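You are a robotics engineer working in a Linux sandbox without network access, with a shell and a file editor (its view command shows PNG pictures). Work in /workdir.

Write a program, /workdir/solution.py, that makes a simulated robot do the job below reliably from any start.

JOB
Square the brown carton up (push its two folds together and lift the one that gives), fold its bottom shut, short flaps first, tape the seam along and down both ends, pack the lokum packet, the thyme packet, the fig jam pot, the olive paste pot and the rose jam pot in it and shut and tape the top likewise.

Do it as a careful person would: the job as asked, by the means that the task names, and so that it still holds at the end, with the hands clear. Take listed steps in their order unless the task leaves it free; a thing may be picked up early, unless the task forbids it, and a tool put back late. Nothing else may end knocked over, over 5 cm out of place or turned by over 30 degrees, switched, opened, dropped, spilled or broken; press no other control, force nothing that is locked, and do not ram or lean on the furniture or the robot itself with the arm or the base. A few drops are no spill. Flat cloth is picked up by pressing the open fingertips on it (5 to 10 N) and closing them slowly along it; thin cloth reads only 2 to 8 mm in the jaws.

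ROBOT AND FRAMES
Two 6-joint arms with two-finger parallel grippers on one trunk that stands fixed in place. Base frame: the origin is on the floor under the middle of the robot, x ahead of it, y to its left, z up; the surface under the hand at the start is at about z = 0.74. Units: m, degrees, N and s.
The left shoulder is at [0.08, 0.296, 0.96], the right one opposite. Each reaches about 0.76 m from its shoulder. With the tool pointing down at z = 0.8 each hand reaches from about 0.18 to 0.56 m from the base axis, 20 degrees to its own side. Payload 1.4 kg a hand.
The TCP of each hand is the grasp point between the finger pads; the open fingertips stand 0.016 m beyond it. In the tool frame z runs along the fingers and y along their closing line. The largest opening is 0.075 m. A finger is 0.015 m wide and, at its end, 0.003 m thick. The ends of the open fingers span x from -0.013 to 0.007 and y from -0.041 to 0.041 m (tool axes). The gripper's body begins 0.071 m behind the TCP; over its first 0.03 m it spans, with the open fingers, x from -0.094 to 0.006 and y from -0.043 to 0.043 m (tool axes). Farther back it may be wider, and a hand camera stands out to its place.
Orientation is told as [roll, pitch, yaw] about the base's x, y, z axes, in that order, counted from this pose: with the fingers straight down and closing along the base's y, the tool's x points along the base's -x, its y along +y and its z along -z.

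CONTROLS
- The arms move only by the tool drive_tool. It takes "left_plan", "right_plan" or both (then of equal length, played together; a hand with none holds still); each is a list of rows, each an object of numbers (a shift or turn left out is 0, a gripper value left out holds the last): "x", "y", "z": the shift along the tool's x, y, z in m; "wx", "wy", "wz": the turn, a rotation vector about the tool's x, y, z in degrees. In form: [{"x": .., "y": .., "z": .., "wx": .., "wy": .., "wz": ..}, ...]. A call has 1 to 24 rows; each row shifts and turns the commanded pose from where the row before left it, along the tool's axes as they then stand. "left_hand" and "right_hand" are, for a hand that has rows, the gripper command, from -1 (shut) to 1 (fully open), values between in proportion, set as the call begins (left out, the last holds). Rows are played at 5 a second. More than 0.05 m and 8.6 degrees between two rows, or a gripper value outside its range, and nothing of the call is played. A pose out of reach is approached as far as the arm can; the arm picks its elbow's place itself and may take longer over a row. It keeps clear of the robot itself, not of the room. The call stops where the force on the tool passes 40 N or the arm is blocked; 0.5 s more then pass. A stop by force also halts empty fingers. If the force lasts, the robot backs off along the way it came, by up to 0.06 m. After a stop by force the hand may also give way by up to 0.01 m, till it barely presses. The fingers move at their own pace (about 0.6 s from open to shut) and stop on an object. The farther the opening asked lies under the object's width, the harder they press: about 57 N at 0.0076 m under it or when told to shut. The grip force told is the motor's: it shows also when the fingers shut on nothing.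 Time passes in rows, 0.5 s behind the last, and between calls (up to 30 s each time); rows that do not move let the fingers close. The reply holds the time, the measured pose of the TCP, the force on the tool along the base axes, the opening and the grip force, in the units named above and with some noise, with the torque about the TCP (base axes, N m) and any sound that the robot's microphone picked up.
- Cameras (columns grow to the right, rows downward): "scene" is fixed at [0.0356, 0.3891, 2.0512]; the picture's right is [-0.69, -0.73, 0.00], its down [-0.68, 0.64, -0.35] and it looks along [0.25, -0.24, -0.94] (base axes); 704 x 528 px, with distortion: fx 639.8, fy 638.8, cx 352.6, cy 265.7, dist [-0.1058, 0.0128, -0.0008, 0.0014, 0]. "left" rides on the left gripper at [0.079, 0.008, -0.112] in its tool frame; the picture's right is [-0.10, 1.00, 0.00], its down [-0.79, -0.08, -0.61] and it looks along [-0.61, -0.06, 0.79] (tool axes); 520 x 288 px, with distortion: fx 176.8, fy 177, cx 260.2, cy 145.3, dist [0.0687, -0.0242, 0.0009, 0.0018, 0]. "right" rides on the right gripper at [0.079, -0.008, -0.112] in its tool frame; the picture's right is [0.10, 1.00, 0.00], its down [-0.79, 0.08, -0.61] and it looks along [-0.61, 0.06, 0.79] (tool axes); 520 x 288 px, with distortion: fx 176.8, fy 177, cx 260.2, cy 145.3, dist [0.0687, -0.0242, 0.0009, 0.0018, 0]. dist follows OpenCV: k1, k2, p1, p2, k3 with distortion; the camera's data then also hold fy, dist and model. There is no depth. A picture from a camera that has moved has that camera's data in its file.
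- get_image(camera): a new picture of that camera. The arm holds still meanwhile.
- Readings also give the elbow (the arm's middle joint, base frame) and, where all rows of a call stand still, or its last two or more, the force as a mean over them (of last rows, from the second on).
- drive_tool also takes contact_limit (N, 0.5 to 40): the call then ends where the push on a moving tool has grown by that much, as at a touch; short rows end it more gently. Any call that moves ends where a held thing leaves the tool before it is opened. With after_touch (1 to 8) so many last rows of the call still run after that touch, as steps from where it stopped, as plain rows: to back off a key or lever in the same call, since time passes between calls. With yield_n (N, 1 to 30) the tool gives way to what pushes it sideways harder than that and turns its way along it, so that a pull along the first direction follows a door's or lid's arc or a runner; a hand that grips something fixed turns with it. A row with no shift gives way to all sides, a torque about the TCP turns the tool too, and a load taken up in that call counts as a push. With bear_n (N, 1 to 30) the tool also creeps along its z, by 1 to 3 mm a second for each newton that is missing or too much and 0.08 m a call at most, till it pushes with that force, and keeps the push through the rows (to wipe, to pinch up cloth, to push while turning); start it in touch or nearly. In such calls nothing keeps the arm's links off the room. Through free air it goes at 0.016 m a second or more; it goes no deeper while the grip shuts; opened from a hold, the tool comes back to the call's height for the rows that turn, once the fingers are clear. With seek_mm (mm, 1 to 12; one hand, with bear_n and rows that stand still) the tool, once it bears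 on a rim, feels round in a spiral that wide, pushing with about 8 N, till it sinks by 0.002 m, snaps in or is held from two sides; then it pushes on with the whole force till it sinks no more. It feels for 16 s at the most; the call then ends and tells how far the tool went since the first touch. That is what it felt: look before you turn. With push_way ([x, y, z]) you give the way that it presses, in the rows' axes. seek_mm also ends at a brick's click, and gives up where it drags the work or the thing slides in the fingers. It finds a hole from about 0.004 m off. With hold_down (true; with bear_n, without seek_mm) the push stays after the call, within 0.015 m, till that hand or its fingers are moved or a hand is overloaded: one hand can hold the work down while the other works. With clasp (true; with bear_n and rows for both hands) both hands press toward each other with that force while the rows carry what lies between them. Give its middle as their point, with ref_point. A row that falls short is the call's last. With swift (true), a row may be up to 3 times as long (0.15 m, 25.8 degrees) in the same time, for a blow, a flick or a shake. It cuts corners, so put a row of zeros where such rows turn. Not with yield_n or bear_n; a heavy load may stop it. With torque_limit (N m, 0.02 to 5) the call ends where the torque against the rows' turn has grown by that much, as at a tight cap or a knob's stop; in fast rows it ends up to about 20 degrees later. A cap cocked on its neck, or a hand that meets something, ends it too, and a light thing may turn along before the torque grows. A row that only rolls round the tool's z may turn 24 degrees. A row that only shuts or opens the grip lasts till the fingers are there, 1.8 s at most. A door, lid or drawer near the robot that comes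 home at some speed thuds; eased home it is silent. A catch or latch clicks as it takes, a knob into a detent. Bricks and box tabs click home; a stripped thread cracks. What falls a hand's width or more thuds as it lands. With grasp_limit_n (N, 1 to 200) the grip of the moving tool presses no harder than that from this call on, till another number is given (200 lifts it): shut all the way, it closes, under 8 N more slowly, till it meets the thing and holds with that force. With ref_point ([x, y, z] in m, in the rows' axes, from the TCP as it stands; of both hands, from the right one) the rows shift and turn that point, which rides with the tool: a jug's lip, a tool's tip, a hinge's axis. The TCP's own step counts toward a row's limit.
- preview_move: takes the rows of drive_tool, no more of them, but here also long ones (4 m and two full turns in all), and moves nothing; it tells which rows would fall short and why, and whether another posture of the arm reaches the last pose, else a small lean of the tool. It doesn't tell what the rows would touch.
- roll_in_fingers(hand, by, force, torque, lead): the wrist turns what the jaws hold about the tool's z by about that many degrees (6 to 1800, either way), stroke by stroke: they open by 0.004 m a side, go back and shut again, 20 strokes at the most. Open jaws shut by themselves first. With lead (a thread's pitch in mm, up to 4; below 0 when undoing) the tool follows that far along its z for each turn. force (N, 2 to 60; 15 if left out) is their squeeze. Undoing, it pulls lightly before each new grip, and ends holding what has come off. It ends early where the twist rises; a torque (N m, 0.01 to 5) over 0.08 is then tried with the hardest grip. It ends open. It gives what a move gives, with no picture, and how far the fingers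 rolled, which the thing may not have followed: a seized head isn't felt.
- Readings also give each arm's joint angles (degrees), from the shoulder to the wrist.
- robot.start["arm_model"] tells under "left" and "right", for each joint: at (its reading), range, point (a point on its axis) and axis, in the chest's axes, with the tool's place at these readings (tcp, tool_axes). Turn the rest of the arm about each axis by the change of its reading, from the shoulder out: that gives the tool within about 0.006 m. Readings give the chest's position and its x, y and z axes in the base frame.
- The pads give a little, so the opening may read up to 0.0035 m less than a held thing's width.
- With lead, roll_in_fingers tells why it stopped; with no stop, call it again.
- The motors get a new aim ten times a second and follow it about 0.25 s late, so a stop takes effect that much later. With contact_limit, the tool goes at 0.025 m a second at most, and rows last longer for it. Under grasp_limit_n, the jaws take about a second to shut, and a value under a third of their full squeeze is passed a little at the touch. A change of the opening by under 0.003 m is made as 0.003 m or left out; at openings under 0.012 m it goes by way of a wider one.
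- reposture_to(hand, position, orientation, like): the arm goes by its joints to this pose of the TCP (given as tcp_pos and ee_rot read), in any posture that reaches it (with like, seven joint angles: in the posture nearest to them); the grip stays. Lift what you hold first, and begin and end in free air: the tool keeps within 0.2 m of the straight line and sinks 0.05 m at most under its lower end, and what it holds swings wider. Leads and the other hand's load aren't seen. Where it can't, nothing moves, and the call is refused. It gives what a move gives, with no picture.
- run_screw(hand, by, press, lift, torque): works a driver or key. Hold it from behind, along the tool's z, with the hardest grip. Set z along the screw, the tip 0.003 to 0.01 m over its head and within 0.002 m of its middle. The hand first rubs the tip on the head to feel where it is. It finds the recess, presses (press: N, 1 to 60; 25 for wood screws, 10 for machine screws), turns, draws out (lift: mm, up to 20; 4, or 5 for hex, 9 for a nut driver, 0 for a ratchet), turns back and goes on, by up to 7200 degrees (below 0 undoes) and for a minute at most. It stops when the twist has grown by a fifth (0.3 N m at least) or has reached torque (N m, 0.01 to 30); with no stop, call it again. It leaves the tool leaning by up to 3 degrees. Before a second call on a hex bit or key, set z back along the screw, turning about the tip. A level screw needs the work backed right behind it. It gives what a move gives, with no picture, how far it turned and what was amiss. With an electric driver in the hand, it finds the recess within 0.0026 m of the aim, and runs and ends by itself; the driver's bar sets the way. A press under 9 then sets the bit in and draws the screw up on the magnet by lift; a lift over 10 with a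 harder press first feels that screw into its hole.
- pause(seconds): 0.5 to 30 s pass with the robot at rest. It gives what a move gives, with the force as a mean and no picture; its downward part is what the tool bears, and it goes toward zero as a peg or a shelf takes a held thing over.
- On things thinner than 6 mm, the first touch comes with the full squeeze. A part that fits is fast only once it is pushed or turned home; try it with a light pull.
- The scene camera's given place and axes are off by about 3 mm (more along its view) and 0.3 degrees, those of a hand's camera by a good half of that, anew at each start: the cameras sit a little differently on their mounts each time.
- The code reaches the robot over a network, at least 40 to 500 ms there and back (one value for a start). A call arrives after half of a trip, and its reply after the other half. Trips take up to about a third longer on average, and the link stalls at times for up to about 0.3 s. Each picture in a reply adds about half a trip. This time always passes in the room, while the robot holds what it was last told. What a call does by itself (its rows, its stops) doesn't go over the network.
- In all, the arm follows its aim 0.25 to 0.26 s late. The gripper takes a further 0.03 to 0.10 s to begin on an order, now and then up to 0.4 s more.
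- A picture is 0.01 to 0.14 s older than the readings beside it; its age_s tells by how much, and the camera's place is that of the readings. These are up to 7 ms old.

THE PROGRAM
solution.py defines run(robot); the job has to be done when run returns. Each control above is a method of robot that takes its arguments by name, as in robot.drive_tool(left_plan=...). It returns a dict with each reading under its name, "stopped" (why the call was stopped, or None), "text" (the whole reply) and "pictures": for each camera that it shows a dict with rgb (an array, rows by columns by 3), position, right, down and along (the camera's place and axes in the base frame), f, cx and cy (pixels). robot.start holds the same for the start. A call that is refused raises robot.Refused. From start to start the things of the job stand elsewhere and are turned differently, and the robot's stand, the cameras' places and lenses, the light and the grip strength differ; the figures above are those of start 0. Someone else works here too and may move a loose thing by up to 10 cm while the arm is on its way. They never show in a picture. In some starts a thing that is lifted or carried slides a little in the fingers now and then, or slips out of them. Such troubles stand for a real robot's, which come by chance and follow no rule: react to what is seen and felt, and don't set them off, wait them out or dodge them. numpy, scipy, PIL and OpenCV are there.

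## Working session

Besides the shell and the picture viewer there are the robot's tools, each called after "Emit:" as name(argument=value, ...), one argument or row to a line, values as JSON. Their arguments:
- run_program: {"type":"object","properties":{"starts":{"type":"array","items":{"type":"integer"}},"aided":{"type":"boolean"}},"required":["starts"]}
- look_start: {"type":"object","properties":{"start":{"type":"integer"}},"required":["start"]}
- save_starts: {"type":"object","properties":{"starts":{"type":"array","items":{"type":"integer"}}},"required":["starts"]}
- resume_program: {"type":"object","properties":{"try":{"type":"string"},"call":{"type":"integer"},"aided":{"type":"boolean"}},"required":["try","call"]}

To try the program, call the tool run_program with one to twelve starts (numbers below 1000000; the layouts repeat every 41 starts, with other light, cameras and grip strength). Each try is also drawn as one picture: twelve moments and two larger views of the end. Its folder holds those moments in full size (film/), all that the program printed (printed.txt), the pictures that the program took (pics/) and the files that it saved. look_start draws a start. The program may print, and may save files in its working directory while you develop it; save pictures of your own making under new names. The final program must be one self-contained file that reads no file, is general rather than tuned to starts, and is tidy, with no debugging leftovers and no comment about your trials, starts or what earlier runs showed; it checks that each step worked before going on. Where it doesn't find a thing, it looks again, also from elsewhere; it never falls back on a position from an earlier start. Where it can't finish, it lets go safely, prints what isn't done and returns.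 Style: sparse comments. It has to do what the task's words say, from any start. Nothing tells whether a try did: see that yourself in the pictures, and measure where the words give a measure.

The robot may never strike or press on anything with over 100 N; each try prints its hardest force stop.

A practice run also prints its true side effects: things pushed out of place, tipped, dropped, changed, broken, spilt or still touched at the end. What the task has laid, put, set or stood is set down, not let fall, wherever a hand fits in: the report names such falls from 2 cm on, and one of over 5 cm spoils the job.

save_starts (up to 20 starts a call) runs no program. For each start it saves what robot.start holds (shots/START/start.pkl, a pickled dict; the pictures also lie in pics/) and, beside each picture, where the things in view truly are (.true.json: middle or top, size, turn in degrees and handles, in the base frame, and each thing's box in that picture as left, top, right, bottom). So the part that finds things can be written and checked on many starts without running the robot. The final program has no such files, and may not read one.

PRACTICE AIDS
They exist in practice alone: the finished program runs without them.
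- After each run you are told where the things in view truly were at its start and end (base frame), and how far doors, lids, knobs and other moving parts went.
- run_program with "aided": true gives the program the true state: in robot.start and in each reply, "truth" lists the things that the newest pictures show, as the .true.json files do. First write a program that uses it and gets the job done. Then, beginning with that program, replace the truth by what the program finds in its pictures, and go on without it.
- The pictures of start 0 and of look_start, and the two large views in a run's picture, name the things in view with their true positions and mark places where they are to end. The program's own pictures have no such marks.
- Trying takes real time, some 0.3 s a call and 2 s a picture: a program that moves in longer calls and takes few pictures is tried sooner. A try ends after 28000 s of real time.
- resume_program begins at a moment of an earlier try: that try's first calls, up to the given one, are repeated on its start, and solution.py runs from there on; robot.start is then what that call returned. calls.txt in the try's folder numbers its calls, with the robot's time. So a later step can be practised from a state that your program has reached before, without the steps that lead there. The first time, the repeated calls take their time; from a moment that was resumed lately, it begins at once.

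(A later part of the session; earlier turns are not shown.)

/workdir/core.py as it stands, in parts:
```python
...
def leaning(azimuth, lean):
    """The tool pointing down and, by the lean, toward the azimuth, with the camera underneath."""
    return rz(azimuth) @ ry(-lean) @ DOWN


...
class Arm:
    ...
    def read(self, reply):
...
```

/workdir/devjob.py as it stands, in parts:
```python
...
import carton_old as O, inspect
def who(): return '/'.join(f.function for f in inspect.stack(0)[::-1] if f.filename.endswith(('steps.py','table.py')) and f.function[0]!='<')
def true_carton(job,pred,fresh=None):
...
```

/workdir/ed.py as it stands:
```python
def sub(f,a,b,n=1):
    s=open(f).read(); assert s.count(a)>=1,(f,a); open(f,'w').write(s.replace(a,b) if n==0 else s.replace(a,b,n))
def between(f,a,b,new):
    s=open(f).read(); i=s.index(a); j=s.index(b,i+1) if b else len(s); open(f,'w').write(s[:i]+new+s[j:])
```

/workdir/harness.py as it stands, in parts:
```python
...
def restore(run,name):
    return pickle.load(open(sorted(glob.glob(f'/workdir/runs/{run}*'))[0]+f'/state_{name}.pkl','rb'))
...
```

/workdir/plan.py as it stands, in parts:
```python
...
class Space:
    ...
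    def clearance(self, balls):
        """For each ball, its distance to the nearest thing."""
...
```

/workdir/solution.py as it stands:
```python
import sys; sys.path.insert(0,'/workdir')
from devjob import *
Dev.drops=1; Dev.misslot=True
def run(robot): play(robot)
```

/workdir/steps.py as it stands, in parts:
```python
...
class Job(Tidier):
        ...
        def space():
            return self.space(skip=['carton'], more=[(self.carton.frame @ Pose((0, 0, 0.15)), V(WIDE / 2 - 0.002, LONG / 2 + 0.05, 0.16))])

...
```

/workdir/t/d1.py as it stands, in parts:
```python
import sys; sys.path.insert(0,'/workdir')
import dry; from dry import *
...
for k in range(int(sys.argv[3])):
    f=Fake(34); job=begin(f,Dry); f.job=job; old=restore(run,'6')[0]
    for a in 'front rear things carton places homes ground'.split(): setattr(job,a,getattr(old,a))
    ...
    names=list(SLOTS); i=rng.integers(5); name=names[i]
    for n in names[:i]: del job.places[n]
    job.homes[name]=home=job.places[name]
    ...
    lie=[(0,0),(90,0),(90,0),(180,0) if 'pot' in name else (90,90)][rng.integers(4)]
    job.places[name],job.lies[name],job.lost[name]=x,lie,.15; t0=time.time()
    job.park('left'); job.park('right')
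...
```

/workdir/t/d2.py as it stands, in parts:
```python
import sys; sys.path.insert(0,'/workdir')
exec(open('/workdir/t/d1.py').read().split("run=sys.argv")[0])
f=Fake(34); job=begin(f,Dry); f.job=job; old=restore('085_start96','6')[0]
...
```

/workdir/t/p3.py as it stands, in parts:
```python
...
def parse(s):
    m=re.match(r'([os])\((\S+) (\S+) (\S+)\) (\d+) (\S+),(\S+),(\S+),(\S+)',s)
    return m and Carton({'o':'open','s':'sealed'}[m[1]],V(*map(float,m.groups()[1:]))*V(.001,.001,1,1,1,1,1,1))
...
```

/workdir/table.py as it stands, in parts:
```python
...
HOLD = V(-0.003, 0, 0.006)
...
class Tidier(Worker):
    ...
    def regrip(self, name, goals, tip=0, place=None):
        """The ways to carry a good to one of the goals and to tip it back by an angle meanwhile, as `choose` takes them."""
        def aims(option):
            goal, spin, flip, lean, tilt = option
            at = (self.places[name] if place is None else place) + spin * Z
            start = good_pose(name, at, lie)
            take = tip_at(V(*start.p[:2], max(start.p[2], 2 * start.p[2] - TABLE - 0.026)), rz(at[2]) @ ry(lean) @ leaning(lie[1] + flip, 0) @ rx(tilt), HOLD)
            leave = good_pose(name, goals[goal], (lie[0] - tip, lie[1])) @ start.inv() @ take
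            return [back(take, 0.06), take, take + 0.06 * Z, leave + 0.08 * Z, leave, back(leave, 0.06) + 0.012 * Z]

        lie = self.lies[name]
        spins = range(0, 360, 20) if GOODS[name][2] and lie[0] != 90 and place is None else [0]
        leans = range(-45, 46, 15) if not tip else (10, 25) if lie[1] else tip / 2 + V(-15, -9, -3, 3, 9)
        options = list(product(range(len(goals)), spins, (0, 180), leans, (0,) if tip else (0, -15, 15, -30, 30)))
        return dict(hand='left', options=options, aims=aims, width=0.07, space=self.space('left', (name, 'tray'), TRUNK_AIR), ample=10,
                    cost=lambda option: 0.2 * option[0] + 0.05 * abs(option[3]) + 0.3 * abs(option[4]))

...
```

```bash
cd /workdir && cat > t/e1.py <<'EOF'
import sys; sys.path.insert(0,'/workdir')
from ed import *
sub('table.py','rz(at[2]) @ ry(lean) @ leaning(lie[1] + flip, 0) @ rx(tilt), HOLD)','rz(at[2]) @ ry(lean) @ rx(tilt) @ leaning(lie[1] + flip, 0), HOLD)')
sub('table.py','leans, (0,) if tip else (0, -15, 15, -30, 30)))','leans, (0,) if tip and not lie[1] else (0, -15, 15, -30, 30)))')
sub('table.py','cost=lambda option: 0.2 * option[0] + 0.05 * abs(option[3]) + 0.3 * abs(option[4]))','cost=lambda option: 0.2 * option[0] + np.abs(option[3:]) @ ((0.3, 0.05) if lie[1] else (0.05, 0.3)))')
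EOF
python t/e1.py
python - <<'EOF'
s=open('/workdir/t/d1.py').read()
s=s.replace("    job.places[name],job.lies[name],job.lost[name]=x,lie,.15; t0=time.time()","""    if len(sys.argv)>4:
        job.places=dict(old.places); name=names[k%2]; job.homes[name]=home=job.places[name]; lie=(90,90)
        if k==0: x=V(.495,.104,72)
        elif job.space(skip=('table','tray',name)).clearance(np.array([[*x[:2],TABLE+.02,.03]]))[0]<0: continue
    job.places[name],job.lies[name],job.lost[name]=x,lie,.15; t0=time.time()""")
s=s.replace("old=restore(run,'6')[0]","old=restore(run,'6')[0]; old.places=dict(old.places)").replace("for n in names[:i]: del job.places[n]","job.places=dict(old.places)\n    for n in names[:i]: del job.places[n]")
open('/workdir/t/d1.py','w').write(s)
EOF
(timeout 500 python t/d1.py 087_start96 1 10 x > /tmp/a.txt 2>&1 & timeout 500 python t/d1.py 087_start58 2 10 x > /tmp/b.txt 2>&1; wait); cat /tmp/a.txt /tmp/b.txt | cut -c1-200
```

```text
start96 lok (495 104 72.0) (90, 90) carry tip10 ok 7
start96 thy (491 49 103.8) (90, 90) tip10 ok 4
start96 lok (437 76 -86.4) (90, 90) tip10 carry ok 4
start96 thy (455 91 -111.0) (90, 90) tip10 carry ok 4
start96 lok (590 84 130.1) (90, 90) tip10 ok 4
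start96 thy (407 122 52.5) (90, 90) tip10 ok 4
start96 lok (460 125 -103.8) (90, 90) tip10 carry ok 4
start96 lok (480 76 -177.9) (90, 90) tip10 carry ok 4
start96 thy (477 125 15.7) (90, 90) tip10 ok 4
start58 lok (495 104 72.0) (90, 90) tip10 carry ok 4
start58 lok (546 172 -27.8) (90, 90) carry tip10 carry ok 8
start58 thy (533 172 99.2) (90, 90) tip10 carry ok 4
start58 lok (529 -42 -141.4) (90, 90) tip10 carry ok 4
start58 thy (504 2 -0.7) (90, 90) tip10 carry ok 4
start58 lok (511 300 -143.7) (90, 90) tip10 carry ok 4
start58 thy (438 151 120.7) (90, 90) tip10 carry ok 5
```

```bash
cd /workdir; cat build.py; cat core.py plan.py
```

```text
"""python build.py [out]: joins the modules into one file"""
import re,sys
out=[]
for m in 'core carton plan sight eyes room work table steps'.split():
    s=open(f'/workdir/{m}.py').read()
    s=re.sub(r'^from \w+ import \*\n+','',s)
    s=re.sub(r'\n    def note\(self, \*words\):\n        pass\n','',s)
    s=re.sub(r'^ *(self\.note\(|hs = |hs\.append).*\n','',s,flags=re.M)
    out.append(s.strip('\n'))
head='"""Squares a flat carton up, tapes its bottom, packs five goods in it and tapes its top."""\n'
s=head+'\n\n\n'.join(out)+'\n'
assert 'note' not in s
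open(sys.argv[1] if len(sys.argv)>1 else '/workdir/solution.py','w').write(s); compile(s,'s','exec'); print(len(s.split('\n')),'lines')
import re
from contextlib import suppress
from functools import lru_cache, partial
from itertools import product

import numpy as np
import cv2
from scipy import ndimage as ndi
from scipy.optimize import minimize
from scipy.spatial.transform import Rotation

X, Y, Z = np.eye(3)
TABLE = 0.74
SIDE = {'left': 1, 'right': -1}


class Trouble(Exception):
    pass


class Slipped(Trouble):
    pass


def V(*a):
    return np.array(a, float)


def unit(v):
    return np.asarray(v, float) / np.linalg.norm(v)


def sind(a):
    return np.sin(np.radians(a))


def cosd(a):
    return np.cos(np.radians(a))


def wrap(a, period=360):
    return (a + period / 2) % period - period / 2


def heading(v):
    return np.degrees(np.arctan2(v[1], v[0]))


def turn(v):
    return cv2.Rodrigues(np.radians(np.asarray(v, float)))[0]


def turn_of(R):
    return Rotation.from_matrix(R).as_rotvec(degrees=True)


def rx(a):
    c, s = cosd(a), sind(a)
    return np.array([[1, 0, 0], [0, c, -s], [0, s, c]])


def ry(a):
    c, s = cosd(a), sind(a)
    return np.array([[c, 0, s], [0, 1, 0], [-s, 0, c]])


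def rz(a):
    c, s = cosd(a), sind(a)
    return np.array([[c, -s, 0], [s, c, 0], [0, 0, 1]])


def axes(z, x=None, y=None):
    z = unit(z)
    if y is None:
        y = np.cross(z, x)
    y = unit(y - z * np.dot(y, z))
    return np.column_stack([np.cross(y, z), y, z])


class Pose:
    def __init__(self, p=(0, 0, 0), R=np.eye(3)):
        self.p, self.R = np.array(p, float), np.array(R, float)

    def __matmul__(self, other):
        if isinstance(other, Pose):
            return Pose(self.p + self.R @ other.p, self.R @ other.R)
        return np.asarray(other, float) @ self.R.T + self.p

    def __add__(self, shift):
        return Pose(self.p + shift, self.R)

    def __sub__(self, shift):
        return Pose(self.p - shift, self.R)

    @property
    def yaw(self):
        return heading(self.R[:, 0])

    def inv(self):
        return Pose(-self.R.T @ self.p, self.R.T)

    def toward(self, other, t):
        return Pose(self.p + t * (other.p - self.p), self.R @ turn(t * turn_of(self.R.T @ other.R)))

    def gap(self, other):
        return np.linalg.norm(self.p - other.p), np.linalg.norm(turn_of(self.R.T @ other.R))


# ---------------------------------------------------------------- arms

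DOWN = np.diag([-1.0, 1.0, -1.0])
TIP = V(-0.003, 0, 0.016)
WRIST_TO_TCP = V(0.044, 0, 0.1664)
UPPER, FORE = 0.264, V(0.245, 0, 0.06)
LOW, HIGH = V(-148, -88, 2, -88, 2, -118), V(173, 118, 175, 88, 178, 118)
STIFFNESS = V(80, 80, 80, 10, 10, 10)
FRICTION = V(0.35, 0.6, 0.45, 0.42, 0.5, 0.42)
WEIGHTS = V(14.4, 9.6, 4.6, 3.9, 7.8)
FLEX, PLAY, LAG = V(0, 0.045, 0.01, 0.27, 0.25, 0.27), V(0, 0, 0, 0.17, 0.13, 0.1), V(0.15, 0.05, 0, 0, 0.05, 0.04)
# Joint offsets, the base's tilt and shift, and the camera's turn and shift on its mount.
ARM_SPREAD = V(0.7, 1, 1, 4, 2, 2, 0.5, 0.5, 0.012, 0.008, 0.008, 0.17, 0.17, 0.17, 0.002, 0.002, 0.002)


def leaning(azimuth, lean):
    """The tool pointing down and, by the lean, toward the azimuth, with the camera underneath."""
    return rz(azimuth) @ ry(-lean) @ DOWN


def tip_at(p, R, tip=TIP):
    return Pose(p - R @ tip, R)


def chain(hand, q):
    """The tool's pose, and each joint's point and axis."""
    s = SIDE[hand]
    A = rz(-s * q[0])
    base = V(0.06, 0.3 * s, 0.96)
    shoulder = base + 0.02 * A[:, 0]
    elbow = shoulder + A @ ry(q[1]) @ V(0, 0, UPPER)
    knuckle = elbow + A @ ry(q[1] + q[2] - 90) @ FORE
    B = A @ ry(q[1] + q[2] + q[3] - 180)
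    wrist = knuckle - 0.074 * B[:, 2]
    R = B @ rx(s * (q[4] - 90)) @ rz(s * q[5]) @ DOWN
    points = np.array([base, shoulder, elbow, knuckle, wrist, wrist])
    spins = np.array([-s * Z, A[:, 1], A[:, 1], A[:, 1], s * B[:, 0], -s * R[:, 2]])
    return Pose(wrist + R @ WRIST_TO_TCP, R), points, spins


def forward(hand, q):
    return chain(hand, q)[0]


def solve(hand, pose):
    """The joint angles for a pose, and the degrees left to the nearest limit."""
    s = SIDE[hand]
    w = pose.p - pose.R @ WRIST_TO_TCP - V(0.06, 0.3 * s, 0.96)
    swing = heading(w)
    M = rz(-swing) @ pose.R @ DOWN
    pitch = np.degrees(np.arctan2(M[0, 2], M[2, 2]))
    lean = -np.degrees(np.arcsin(np.clip(M[1, 2], -1, 1)))
    roll = np.degrees(np.arctan2(M[1, 0], M[1, 1]))
    r = np.hypot(w[0], w[1]) - 0.02 + 0.074 * sind(pitch)
    h = w[2] + 0.074 * cosd(pitch)
    d, fore = np.hypot(r, h), np.linalg.norm(FORE)

    def corner(a, b, c):
        return np.degrees(np.arccos(np.clip((a * a + b * b - c * c) / (2 * a * b), -1, 1)))

    elbow = 180 - corner(UPPER, fore, d) + heading(FORE[[0, 2]])
    shoulder = np.degrees(np.arctan2(r, h)) - corner(UPPER, d, fore)
    q = V(-s * swing, shoulder, elbow, wrap(pitch + 180 - shoulder - elbow), 90 + s * lean, s * roll)
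    return q, min((q - LOW).min(), (HIGH - q).min(), (0.509 - d) * 500)


def torques(hand, q, force, at=TIP):
    pose, points, spins = chain(hand, q)
    return np.cross(spins, pose @ at - points) @ force


def own_weight(hand, q):
    pose, points, spins = chain(hand, q)
    centres = np.vstack([(points[1:4] + points[2:5]) / 2, points[4], pose @ V(-0.04, 0, -0.09)])
    levers = centres[:, None] - points
    return WEIGHTS @ (np.tri(5, 6, 1) * (spins[:, 1] * levers[..., 0] - spins[:, 0] * levers[..., 1]))


class Aim:
    """A true pose of the tool, with the force that its point `at` is to exert."""

    def __init__(self, pose, force=(0, 0, 0), at=TIP):
        self.pose, self.force, self.at = pose, np.array(force, float), at


class Arm:
    astray, carries = False, 0

    def __init__(self, hand):
        self.hand = hand
        self.errors = np.zeros(len(ARM_SPREAD))
        self.foot = V(0.06, 0.3 * SIDE[hand], 0.96)
        self.base = Pose()
        self.q = self.load = None
        self.lag = np.zeros(6)
        self.aim = Aim(Pose())

    def calibrate(self, errors):
        self.errors = errors
        self.base = Pose(self.foot + errors[8:11], turn([*errors[6:8], 0])) @ Pose(-self.foot)

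    def read(self, reply):
        rot = Rotation.from_euler('xyz', reply[self.hand + '_ee_rot'], degrees=True).as_matrix()
        self.said = Pose(reply[self.hand + '_tcp_pos'], rot @ DOWN)
        q = np.delete(np.array(reply[self.hand + '_joint angles'], float), 2)
        if self.q is not None:
            self.lag = np.clip(self.lag + q - self.q, -LAG, LAG)
        self.q = q
        self.width = reply[self.hand + '_gripper_width']
        self.felt = np.array(reply[self.hand + '_ft_force'])
        self.grips = self.width > 0.001 and reply[self.hand + '_grip_force'] > 3

    def solve(self, pose):
        return solve(self.hand, self.base.inv() @ pose)[0]

    def forward(self, q):
        return self.base @ forward(self.hand, q)

    def effort(self, q, aim):
        """The joints' torques for the aim's force and for what the hand holds."""
        torque = torques(self.hand, q, aim.force, aim.at)
        return torque + torques(self.hand, q, self.load[0] * Z, self.load[1]) if self.load else torque

    def give(self, q, effort):
        """How far the links stand off the motors under load."""
        torque = own_weight(self.hand, q) - effort
        return FLEX * torque + PLAY * np.tanh(torque / 0.1)

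    @property
    def joints(self):
        return self.q + self.errors[:6] - self.lag + self.give(self.q, self.effort(self.q, self.aim))

    @property
    def pose(self):
        return self.forward(self.joints)

    @property
    def tip(self):
        return self.pose @ TIP

    def rebase(self):
        """Takes the present pose as the aim."""
        self.aim = Aim(Pose())
        self.aim = Aim(self.pose)
        self.wanted = self.q.copy()

    def restart(self):
        self.rebase()
        self.sent, self.astray = self.said, False
        self.drag, self.trim = np.zeros((2, 6))

    def lack(self, along=1):
        """The force that the hand still lacks to be at its aim."""
        pose, points, spins = chain(self.hand, self.joints)
        J = np.cross(spins, pose @ self.aim.at - points)
        miss = self.aim.pose @ self.aim.at - self.pose @ self.aim.at
        return np.linalg.solve(J.T @ (J / STIFFNESS[:, None]) + 3e-4 * np.eye(3), miss * along)

    def command(self, aim, wanted, drag):
        """The motors' pose for an aim: offsets, friction and give are allowed for."""
        true = self.solve(aim.pose)
        effort = self.effort(true, aim)
        q = true - self.errors[:6] - self.give(true, effort)
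        drag = np.clip(drag + 2 * (q - wanted), -FRICTION, FRICTION)
        motors = np.clip(q + drag + self.trim + np.degrees(effort / STIFFNESS), LOW + 0.5, HIGH - 0.5)
        motors[2] = max(motors[2], 31)
        return forward(self.hand, motors), q, drag

    def room(self, pose):
        """Degrees left to the nearest limit."""
        q, room = solve(self.hand, self.base.inv() @ pose)
        q = q - self.errors[:6]
        return min(room + 3, (q - LOW).min(), (HIGH - q).min(), (q[2] - 31) / 2)


def row(a, b):
    step = a.inv() @ b
    return dict(zip(('x', 'y', 'z', 'wx', 'wy', 'wz'), map(float, np.r_[step.p, turn_of(step.R)])))


class Rig:
    def __init__(self, robot):
        self.robot = robot
        self.arms = {hand: Arm(hand) for hand in SIDE}
        self.left, self.right = self.arms['left'], self.arms['right']
        self.take(robot.start)
        for arm in self.arms.values():
            arm.restart()

    def take(self, reply):
        self.reply = reply
        for arm in self.arms.values():
            arm.read(reply)

    def between(self, hand, a, b, t, joints):
        if joints:
            arm = self.arms[hand]
            pose = arm.forward((1 - t) * arm.solve(a.pose) + t * arm.solve(b.pose))
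        else:
            pose = a.pose.toward(b.pose, t)
        return Aim(pose, a.force + t * (b.force - a.force), b.at if b.force.any() else a.at)

    def move(self, left=None, right=None, speed=0.15, spin=35, joints=False, wait=0, grip=None, **options):
        """Takes the hands through their aims, both in step. False if the robot stopped short."""
        ways = {hand: [a if isinstance(a, Aim) else Aim(a) for a in (way if isinstance(way, list) else [way])]
                for hand, way in (('left', left), ('right', right)) if way is not None}
        state = {hand: (self.arms[hand].aim, self.arms[hand].sent, self.arms[hand].wanted, self.arms[hand].drag)
                 for hand in ways}
        firsts = {hand: self.arms[hand].command(aim, *rest)[0] for hand, (aim, _, *rest) in state.items()}
        steps, count = [], int(max(max(state[hand][1].gap(first) / V(0.015, 3)) for hand, first in firsts.items()))
        for todo in range(count, 0, -1):
            new = {hand: (aim, sent.toward(firsts[hand], 1 / todo), *rest) for hand, (aim, sent, *rest) in state.items()}
            steps.append(({hand: row(state[hand][1], new[hand][1]) for hand in ways}, new))
            state = new
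        for k in range(len(next(iter(ways.values())))):
            count = 1
            for hand, way in ways.items():
                shift, angle = state[hand][0].pose.gap(way[k].pose)
                push = np.linalg.norm(state[hand][0].force - way[k].force)
                count = max(count, int(np.ceil(max(5 * shift / speed, 5 * angle / spin, push / 3) - 1e-6)))
            for _ in range(12):
                now, part = state, []
                for i in range(1, count + 1):
                    new = {}
                    for hand, way in ways.items():
                        aim = self.between(hand, state[hand][0], way[k], i / count, joints)
                        new[hand] = (aim,) + self.arms[hand].command(aim, *now[hand][2:])
                    part.append(({hand: row(now[hand][1], new[hand][1]) for hand in ways}, new))
                    worst = max(max(now[hand][1].gap(new[hand][1]) / V(0.048, 8.4)) for hand in ways)
                    now = new
                    if worst > 1:
                        break
                else:
                    break
                count = int(count * 1.3) + 1
            else:
                raise Trouble('the arm has no way there')
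            steps += part
            state = now
        steps += [({hand: {'x': 0.0} for hand in ways}, state)] * wait
        size = int(np.ceil(len(steps) / np.ceil(len(steps) / 24)))
        for first in range(0, len(steps), size):
            part = steps[first:first + size]
            call = {hand + '_plan': [rows[hand] for rows, _ in part] for hand in ways}
            call.update({hand + '_hand': float(np.clip(width / 0.0375 - 1, -1, 1)) for hand, width in (grip or {}).items()})
            self.take(self.robot.drive_tool(**call, **options))
            if self.reply['stopped']:
                for hand in ways:
                    self.arms[hand].restart()
                if 'left the tool' in self.reply['stopped']:
                    raise Slipped('what the hand held has slipped out')
                return False
            short = re.findall(r'(left|right) hand out of reach\D*(\d+).*?short by ([\d.]+) m and ([\d.]+)', self.reply['text'])
            for hand in ways:
                arm = self.arms[hand]
                for _, played in part[:int(short[0][1])] if short else part:
                    before = arm.sent
                    arm.aim, arm.sent, arm.wanted, arm.drag = played[hand]
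                for name, _, shift, angle in short:
                    if name == hand:
                        length, turned = arm.sent.gap(before)
                        arm.sent = arm.sent.toward(before, min(1, (float(shift) + 0.003 * float(angle)) / (length + 0.003 * turned + 1e-9)))
                        arm.astray = True
            if any(self.arms[hand].width < 0.5 * self.arms[hand].carries for hand in ways):
                raise Slipped('what the hand held has slipped out')
            if short:
                return False
        return True

    def anchor(self, hand):
        """In free air: makes the motors' aim known again after a row fell short."""
        arm = self.arms[hand]
        pose = arm.said
        rot = Rotation.from_matrix(pose.R @ DOWN).as_euler('xyz', degrees=True)
        try:
            self.take(self.robot.reposture_to(hand=hand, position=pose.p.tolist(), orientation=rot.tolist(),
                                              like=np.insert(arm.q, 2, 0).tolist()))
        except self.robot.Refused:
            return
        arm.restart()
        arm.sent = pose

    def jaws(self, hand, width, force=None):
        options = {} if force is None else {'grasp_limit_n': force}
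        self.move(**{hand: self.arms[hand].aim}, wait=3 if force is None else 6, grip={hand: width}, **options)
        return self.arms[hand].width

    def settle(self, *hands):
        """In free air: takes out what is left of the joints' error."""
        for hand in hands:
            arm = self.arms[hand]
            error = arm.wanted - arm.q
            far = np.abs(error) > 0.15
            same = np.sign(error) == np.sign(arm.drag)
            arm.trim = np.clip(arm.trim + np.where(far & same, error, 0.5 * error * far), -1.5, 1.5)
            arm.drag = np.where(far, np.sign(error) * FRICTION, arm.drag)
        self.move(**{hand: self.arms[hand].aim for hand in hands}, wait=1)
from carton import *

# ---------------------------------------------------------------- keeping clear

TRUNK = [(Pose((0.04, 0, 0.875)), V(0.112, 0.42, 0.011)), (Pose((-0.04, 0, 1.2)), V(0.04, 0.04, 0.35))]
# The arms stop this short of the trunk.
TRUNK_AIR = [(pose, half + 0.026) for pose, half in TRUNK]
TOP = (Pose((0.7, 0, TABLE - 0.5)), V(0.56, 1, 0.5))
FINGER = np.array([[-0.003, 0.002, 0.009, 0.008], [-0.008, 0.004, -0.008, 0.014], [-0.014, 0.007, -0.028, 0.02],
                   [-0.008, 0.014, -0.058, 0.018], [-0.04, 0.013, -0.052, 0.02], [-0.072, 0.013, -0.064, 0.02]])
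PALM = np.array([[-0.015, 0.025, -0.085, 0.022], [-0.015, -0.025, -0.085, 0.022], [-0.072, 0.025, -0.085, 0.022],
                 [-0.072, -0.025, -0.085, 0.022], [-0.044, 0, -0.115, 0.036], [-0.044, 0, -0.1664, 0.04],
                 [0.085, 0, -0.118, 0.022], [0.035, 0, -0.115, 0.018]])
LINKS = np.array([[1 - t, t, 0, 0] for t in (0.33, 0.67, 1)] + [[0, 1 - t, t, 0] for t in (0.2, 0.4, 0.6, 0.8, 1)]
                 + [[0, 0, 0.5, 0.5]])
FINGERTIPS = [0, 1, 6, 7]


def hand_balls(width):
    finger = FINGER + V(0, width / 2, 0, 0)
    return np.vstack([finger, finger * V(1, -1, 1, 1), PALM])


def placed(pose, balls):
    return np.column_stack([pose @ balls[:, :3], balls[:, 3]])


def arm_balls(arm, q, balls):
    pose, points, spins = chain(arm.hand, q)
    links = np.column_stack([LINKS @ points[1:5], np.full(len(LINKS), 0.043)])
    motor = np.append(points[4] + 0.055 * SIDE[arm.hand] * spins[4], 0.036)
    return placed(arm.base, np.vstack([placed(pose, balls), links, motor]))


def box_balls(pose, half, size=0.035):
    counts = np.ceil(half / size).astype(int)
    grid = np.meshgrid(*[((np.arange(n) + 0.5) / n * 2 - 1) * h for n, h in zip(counts, half)])
    centres = pose @ np.column_stack([part.ravel() for part in grid])
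    return np.column_stack([centres, np.full(len(centres), 0.85 * np.linalg.norm(half / counts))])


class Space:
    def __init__(self, boxes, balls=None):
        self.p = np.array([pose.p for pose, _ in boxes])
        self.R = np.array([pose.R for pose, _ in boxes])
        self.half = np.array([half for _, half in boxes])
        self.balls = balls

    def clearance(self, balls):
        """For each ball, its distance to the nearest thing."""
        over = np.abs(np.einsum('nbi,bij->nbj', balls[:, None, :3] - self.p, self.R)) - self.half
        gap = (np.linalg.norm(np.maximum(over, 0), axis=2) + np.minimum(over.max(2), 0)).min(1)
        if self.balls is not None:
            apart = np.linalg.norm(balls[:, None, :3] - self.balls[:, :3], axis=2) - self.balls[:, 3]
            gap = np.minimum(gap, apart.min(1))
        return gap - balls[:, 3]


def find_way(arm, start, goal, space, balls, margin=0.02):
    """Joint angles to pass through between two postures, or None."""
    def gaps(q):
        body = arm_balls(arm, q, balls)
        shoulder = np.linalg.norm(body[:len(balls), :3] - arm.foot, axis=1) - balls[:, 3] - 0.06
        return np.append(space.clearance(body), shoulder.min())

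    def span(a, b):
        return np.linalg.norm((a - b) * weight)

    def clear(q):
        need = margin
        for end, gap in zip((start, goal), ends):
            need = np.minimum(need, gap - 0.003 + 0.001 * span(q, end))
        return (gaps(q) >= need).all()

    def free(a, b):
        steps = np.linspace(a, b, int(span(a, b) / 2.5) + 2)
        return all(clear(q) for q in np.vstack([steps[2::4], steps[::4], steps[1::2]]))

    weight, ends = V(1, 1, 0.8, 0.5, 0.5, 0.3), [gaps(start), gaps(goal)]
    if free(start, goal):
        return [goal]
    rng = np.random.default_rng(0)
    low, high = LOW + 6 + V(0, 0, 34, 0, 0, 0), HIGH - 6
    trees = [[[start]], [[goal]]]
    for attempt in range(1500):
        mine, other = trees[attempt % 2], trees[1 - attempt % 2]
        aim = np.clip(start + rng.random() * (goal - start) + rng.normal(0, 10 + attempt / 30, 6) / weight, low, high)
        base = min(mine, key=lambda way: span(way[-1], aim))
        q = base[-1] + (aim - base[-1]) * min(1, 25 / span(base[-1], aim))
        if not clear(q) or not free(base[-1], q):
            continue
        mine.append(base + [q])
        meet = min(other, key=lambda way: span(way[-1], q))
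        if free(q, meet[-1]):
            way = mine[-1] + meet[::-1]
            way = way[::-1] if attempt % 2 else way
            short = []
            while len(way) > 1:
                way = way[next(k for k in range(len(way) - 1, 0, -1) if k == 1 or free(way[0], way[k])):]
                short.append(way[0])
            return short
    return None
```

```bash
cd /workdir && sed -i "s/(self\\\\.note\\\\(|hs = |hs\\\\.append)/(self\\\\.note\\\\(|self\\\\.felt = |hs = |hs\\\\.append)/" build.py && grep -n felt build.py && python build.py /tmp/s.py && cat > t/unused.py <<'EOF'
import ast,re,sys,collections
src=open(sys.argv[1]).read(); T=ast.parse(src)
loads=collections.Counter(); stores=collections.defaultdict(list)
for n in ast.walk(T):
    if isinstance(n,ast.Name): (loads.update([n.id]) if isinstance(n.ctx,ast.Load) else stores[n.id].append(n.lineno))
    elif isinstance(n,ast.Attribute): (loads.update([n.attr]) if isinstance(n.ctx,ast.Load) else stores[n.attr].append(n.lineno))
    elif isinstance(n,(ast.FunctionDef,ast.ClassDef)): stores[n.name].append(n.lineno)
    elif isinstance(n,ast.alias): stores[n.asname or n.name].append(0)
print('never loaded',{k:v for k,v in stores.items() if k not in loads and not k.startswith('_')})
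for f in ast.walk(T):
    if isinstance(f,ast.FunctionDef):
        L={n.id for n in ast.walk(f) if isinstance(n,ast.Name) and isinstance(n.ctx,ast.Load)}
        S={n.id for n in ast.walk(f) if isinstance(n,ast.Name) and isinstance(n.ctx,ast.Store)}|{a.arg for a in f.args.args}
        if S-L-{'_','self'}: print(f.name,f.lineno,S-L-{'_','self'})
print('longest',max(map(len,src.split('\n'))),sum(len(l)>150 for l in src.split('\n')))
print([l for l in src.split('\n') if '#' in l and not l.startswith('# ---')])
EOF
python t/unused.py /tmp/s.py; sed -n 60,148p room.py
```

```text
8:    s=re.sub(r'^ *(self\.note\(|self\.felt = |hs = |hs\.append).*\n','',s,flags=re.M)
2670 lines
never loaded {'run': [2654]}
hide 751 {'eye'}
longest 163 8
["# Joint offsets, the base's tilt and shift, and the camera's turn and shift on its mount.", '# The arms stop this short of the trunk.', '# Each takes brightness, redness and yellowness, counted from those of the table.', '# Colour, half sizes, and whether it is round.', "# The colour of a pot's body, by that of its lid.", '# Half the length, half the width, and the height.', '# Where the hand lets go of each good, across and along the carton.']
    starts = [x + rz(x[2]) @ V(along, 0, 0) for along in (0, 0.045, -0.045, 0.09, -0.09)]
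    return max((climb(lambda x: overlap(views, gun_parts(lying_gun(x)))[0], start, (0.004, 0.004, 2)) for start in starts), key=lambda fit: fit[1])[0]


def find_held_gun(views, pose):
    """The gun, which has this pose unless it has slid between the fingers."""
    def slid(x):
        return pose @ Pose((x[0] - 0.045, 0, x[1] - 0.008), ry(x[2])) @ Pose((0.045, 0, 0.008))

    fits = [climb(lambda x: overlap(views, gun_parts(slid(x)))[0], V(0, 0, angle), (0.003, 0.003, 3), 2) for angle in (0, 20, 40, -20)]
    return slid(max(fits, key=lambda fit: fit[1])[0])


def good_part(name, pose):
    colour, half, is_round = GOODS[name]
    return [(colour, [pose @ (ring(V(0, 0, 0), half[0], half[2] - 0.01, half[2]) if is_round else CORNERS * half)])]


def good_pose(name, x, lie=UPRIGHT):
    """A good at a place, tipped forward by its lie's first angle after being spun by the second."""
    R = ry(lie[0]) @ rz(lie[1])
    return on_table(*x) @ Pose((0.003 + abs(R[2]) @ GOODS[name][1]) * Z, R)


def find_good(views, name, allowed):
    colour, half, is_round = GOODS[name]
    votes = ndi.grey_closing(chart(views, colour, 0.002 + 2 * half[2] if is_round else 1.5 * half[2]), 5)
    x, score = search([(votes, lambda u, v: spot(u, v, half[0], 0.012) if is_round else patch(u, v, *half[:2] + 0.004, 0.016))],
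                      [0] if is_round else range(0, 180, 15), allowed)
    if score < 0.33:
        return None
    fits = [climb(lambda x: overlap(views, good_part(name, good_pose(name, x)))[0], x + V(0, 0, yaw), (0.004, 0.004, 8 * (not is_round)), 3)
            for yaw in ([0] if is_round else (0, 45, 90, 135))]
    return max(fits, key=lambda fit: fit[1])[0]


def fit_fallen(views, name, lie, x):
    """The place of a good that lies that way, how well it fits there, and how sure that is."""
    def colours(x):
        pose = good_pose(name, x, lie)
        body = [((FILLINGS[colour],), [pose @ ring(V(0, 0, 0), half[0] - 0.001, -half[2], half[2] - 0.01)])] if is_round else []
        return overlap(views, [((colour,), good_part(name, pose)[0][1]), *body])

    def box(x):
        return [(good_pose(name, x, lie), half - V(0.0007, 0.0007, 0) * is_round)]

    colour, half, is_round = GOODS[name]
    shape, turns = Drum if is_round else Boxes, lie[0] == 90 or not is_round
    x = climb(lambda x: colours(x)[0], x, (0.006, 0.006, 12 * turns), 2)[0]
    x = fit_edges(views, box, x, V(0.005, 0.005, 10 * turns + 1e-3), (0.003, 0.002, 0.0015, 0.0015), shape)
    (votes, seen), edges = colours(x), trusts(views, shape(box(x)), 0.0015)
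    return x, votes + seen * (edges - 0.5).sum() / (len(edges) + 5), (votes / (seen + 50), edges.sum() / (len(edges) + 1))


def find_lie(views, name, x):
    """How a fallen good lies, with the fit for that."""
    if GOODS[name][2]:
        guesses = [(UPRIGHT, 0), ((180, 0), 0), *product([(90, 0)], range(0, 360, 45))]
    else:
        guesses = product((UPRIGHT, (90, 0), (90, 90)), (0, 45, 90, 135))
    return max(((lie, *fit_fallen(views, name, lie, V(*x[:2], yaw))) for lie, yaw in guesses), key=lambda fit: fit[2])


def spot_fallen(views, name, allowed, screen):
    colour = GOODS[name][0]
    votes = chart(views, (colour, FILLINGS.get(colour, colour)), 0.025, screen, ndi.binary_dilation(allowed, iterations=10))
    return search([(votes, lambda u, v: spot(u, v, 0.02, 0.03) + patch(u, v, 0.016, 0.016))], [0], allowed)[0]


def near(point, radius):
    return np.linalg.norm(GRID[..., :2] - point[:2], axis=-1) < radius


def covered(place, half):
    return (abs(on_table(*place).inv() @ GRID)[..., :2] < half[:2]).all(-1)


def find_tray(views, allowed):
    def plate(x):
        return [(on_table(*x) + 0.011 * Z, V(*TRAY[:2], 0.001))]

    def worth(x):
        model = Boxes(plate(x))
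        return 150 * (trusts(views, model, 0.001) - 0.5).sum() - overlap(views, [('wood', model.corners())])[0]

    x, score = search([(-chart(views, 'wood', 0.01), lambda u, v: patch(u, v, *TRAY[:2], 0.02))], range(0, 180, 4), allowed)
    if score < 0.4:
        return None
    starts = [x + rz(x[2]) @ V(u, v, 0) for u, v in ((0, 0), (0.018, 0), (-0.018, 0), (0, 0.012), (0, -0.012))]
```

```bash
cd /workdir && python build.py && cp solution.py old/solution_088.py
```

```text
2670 lines
```

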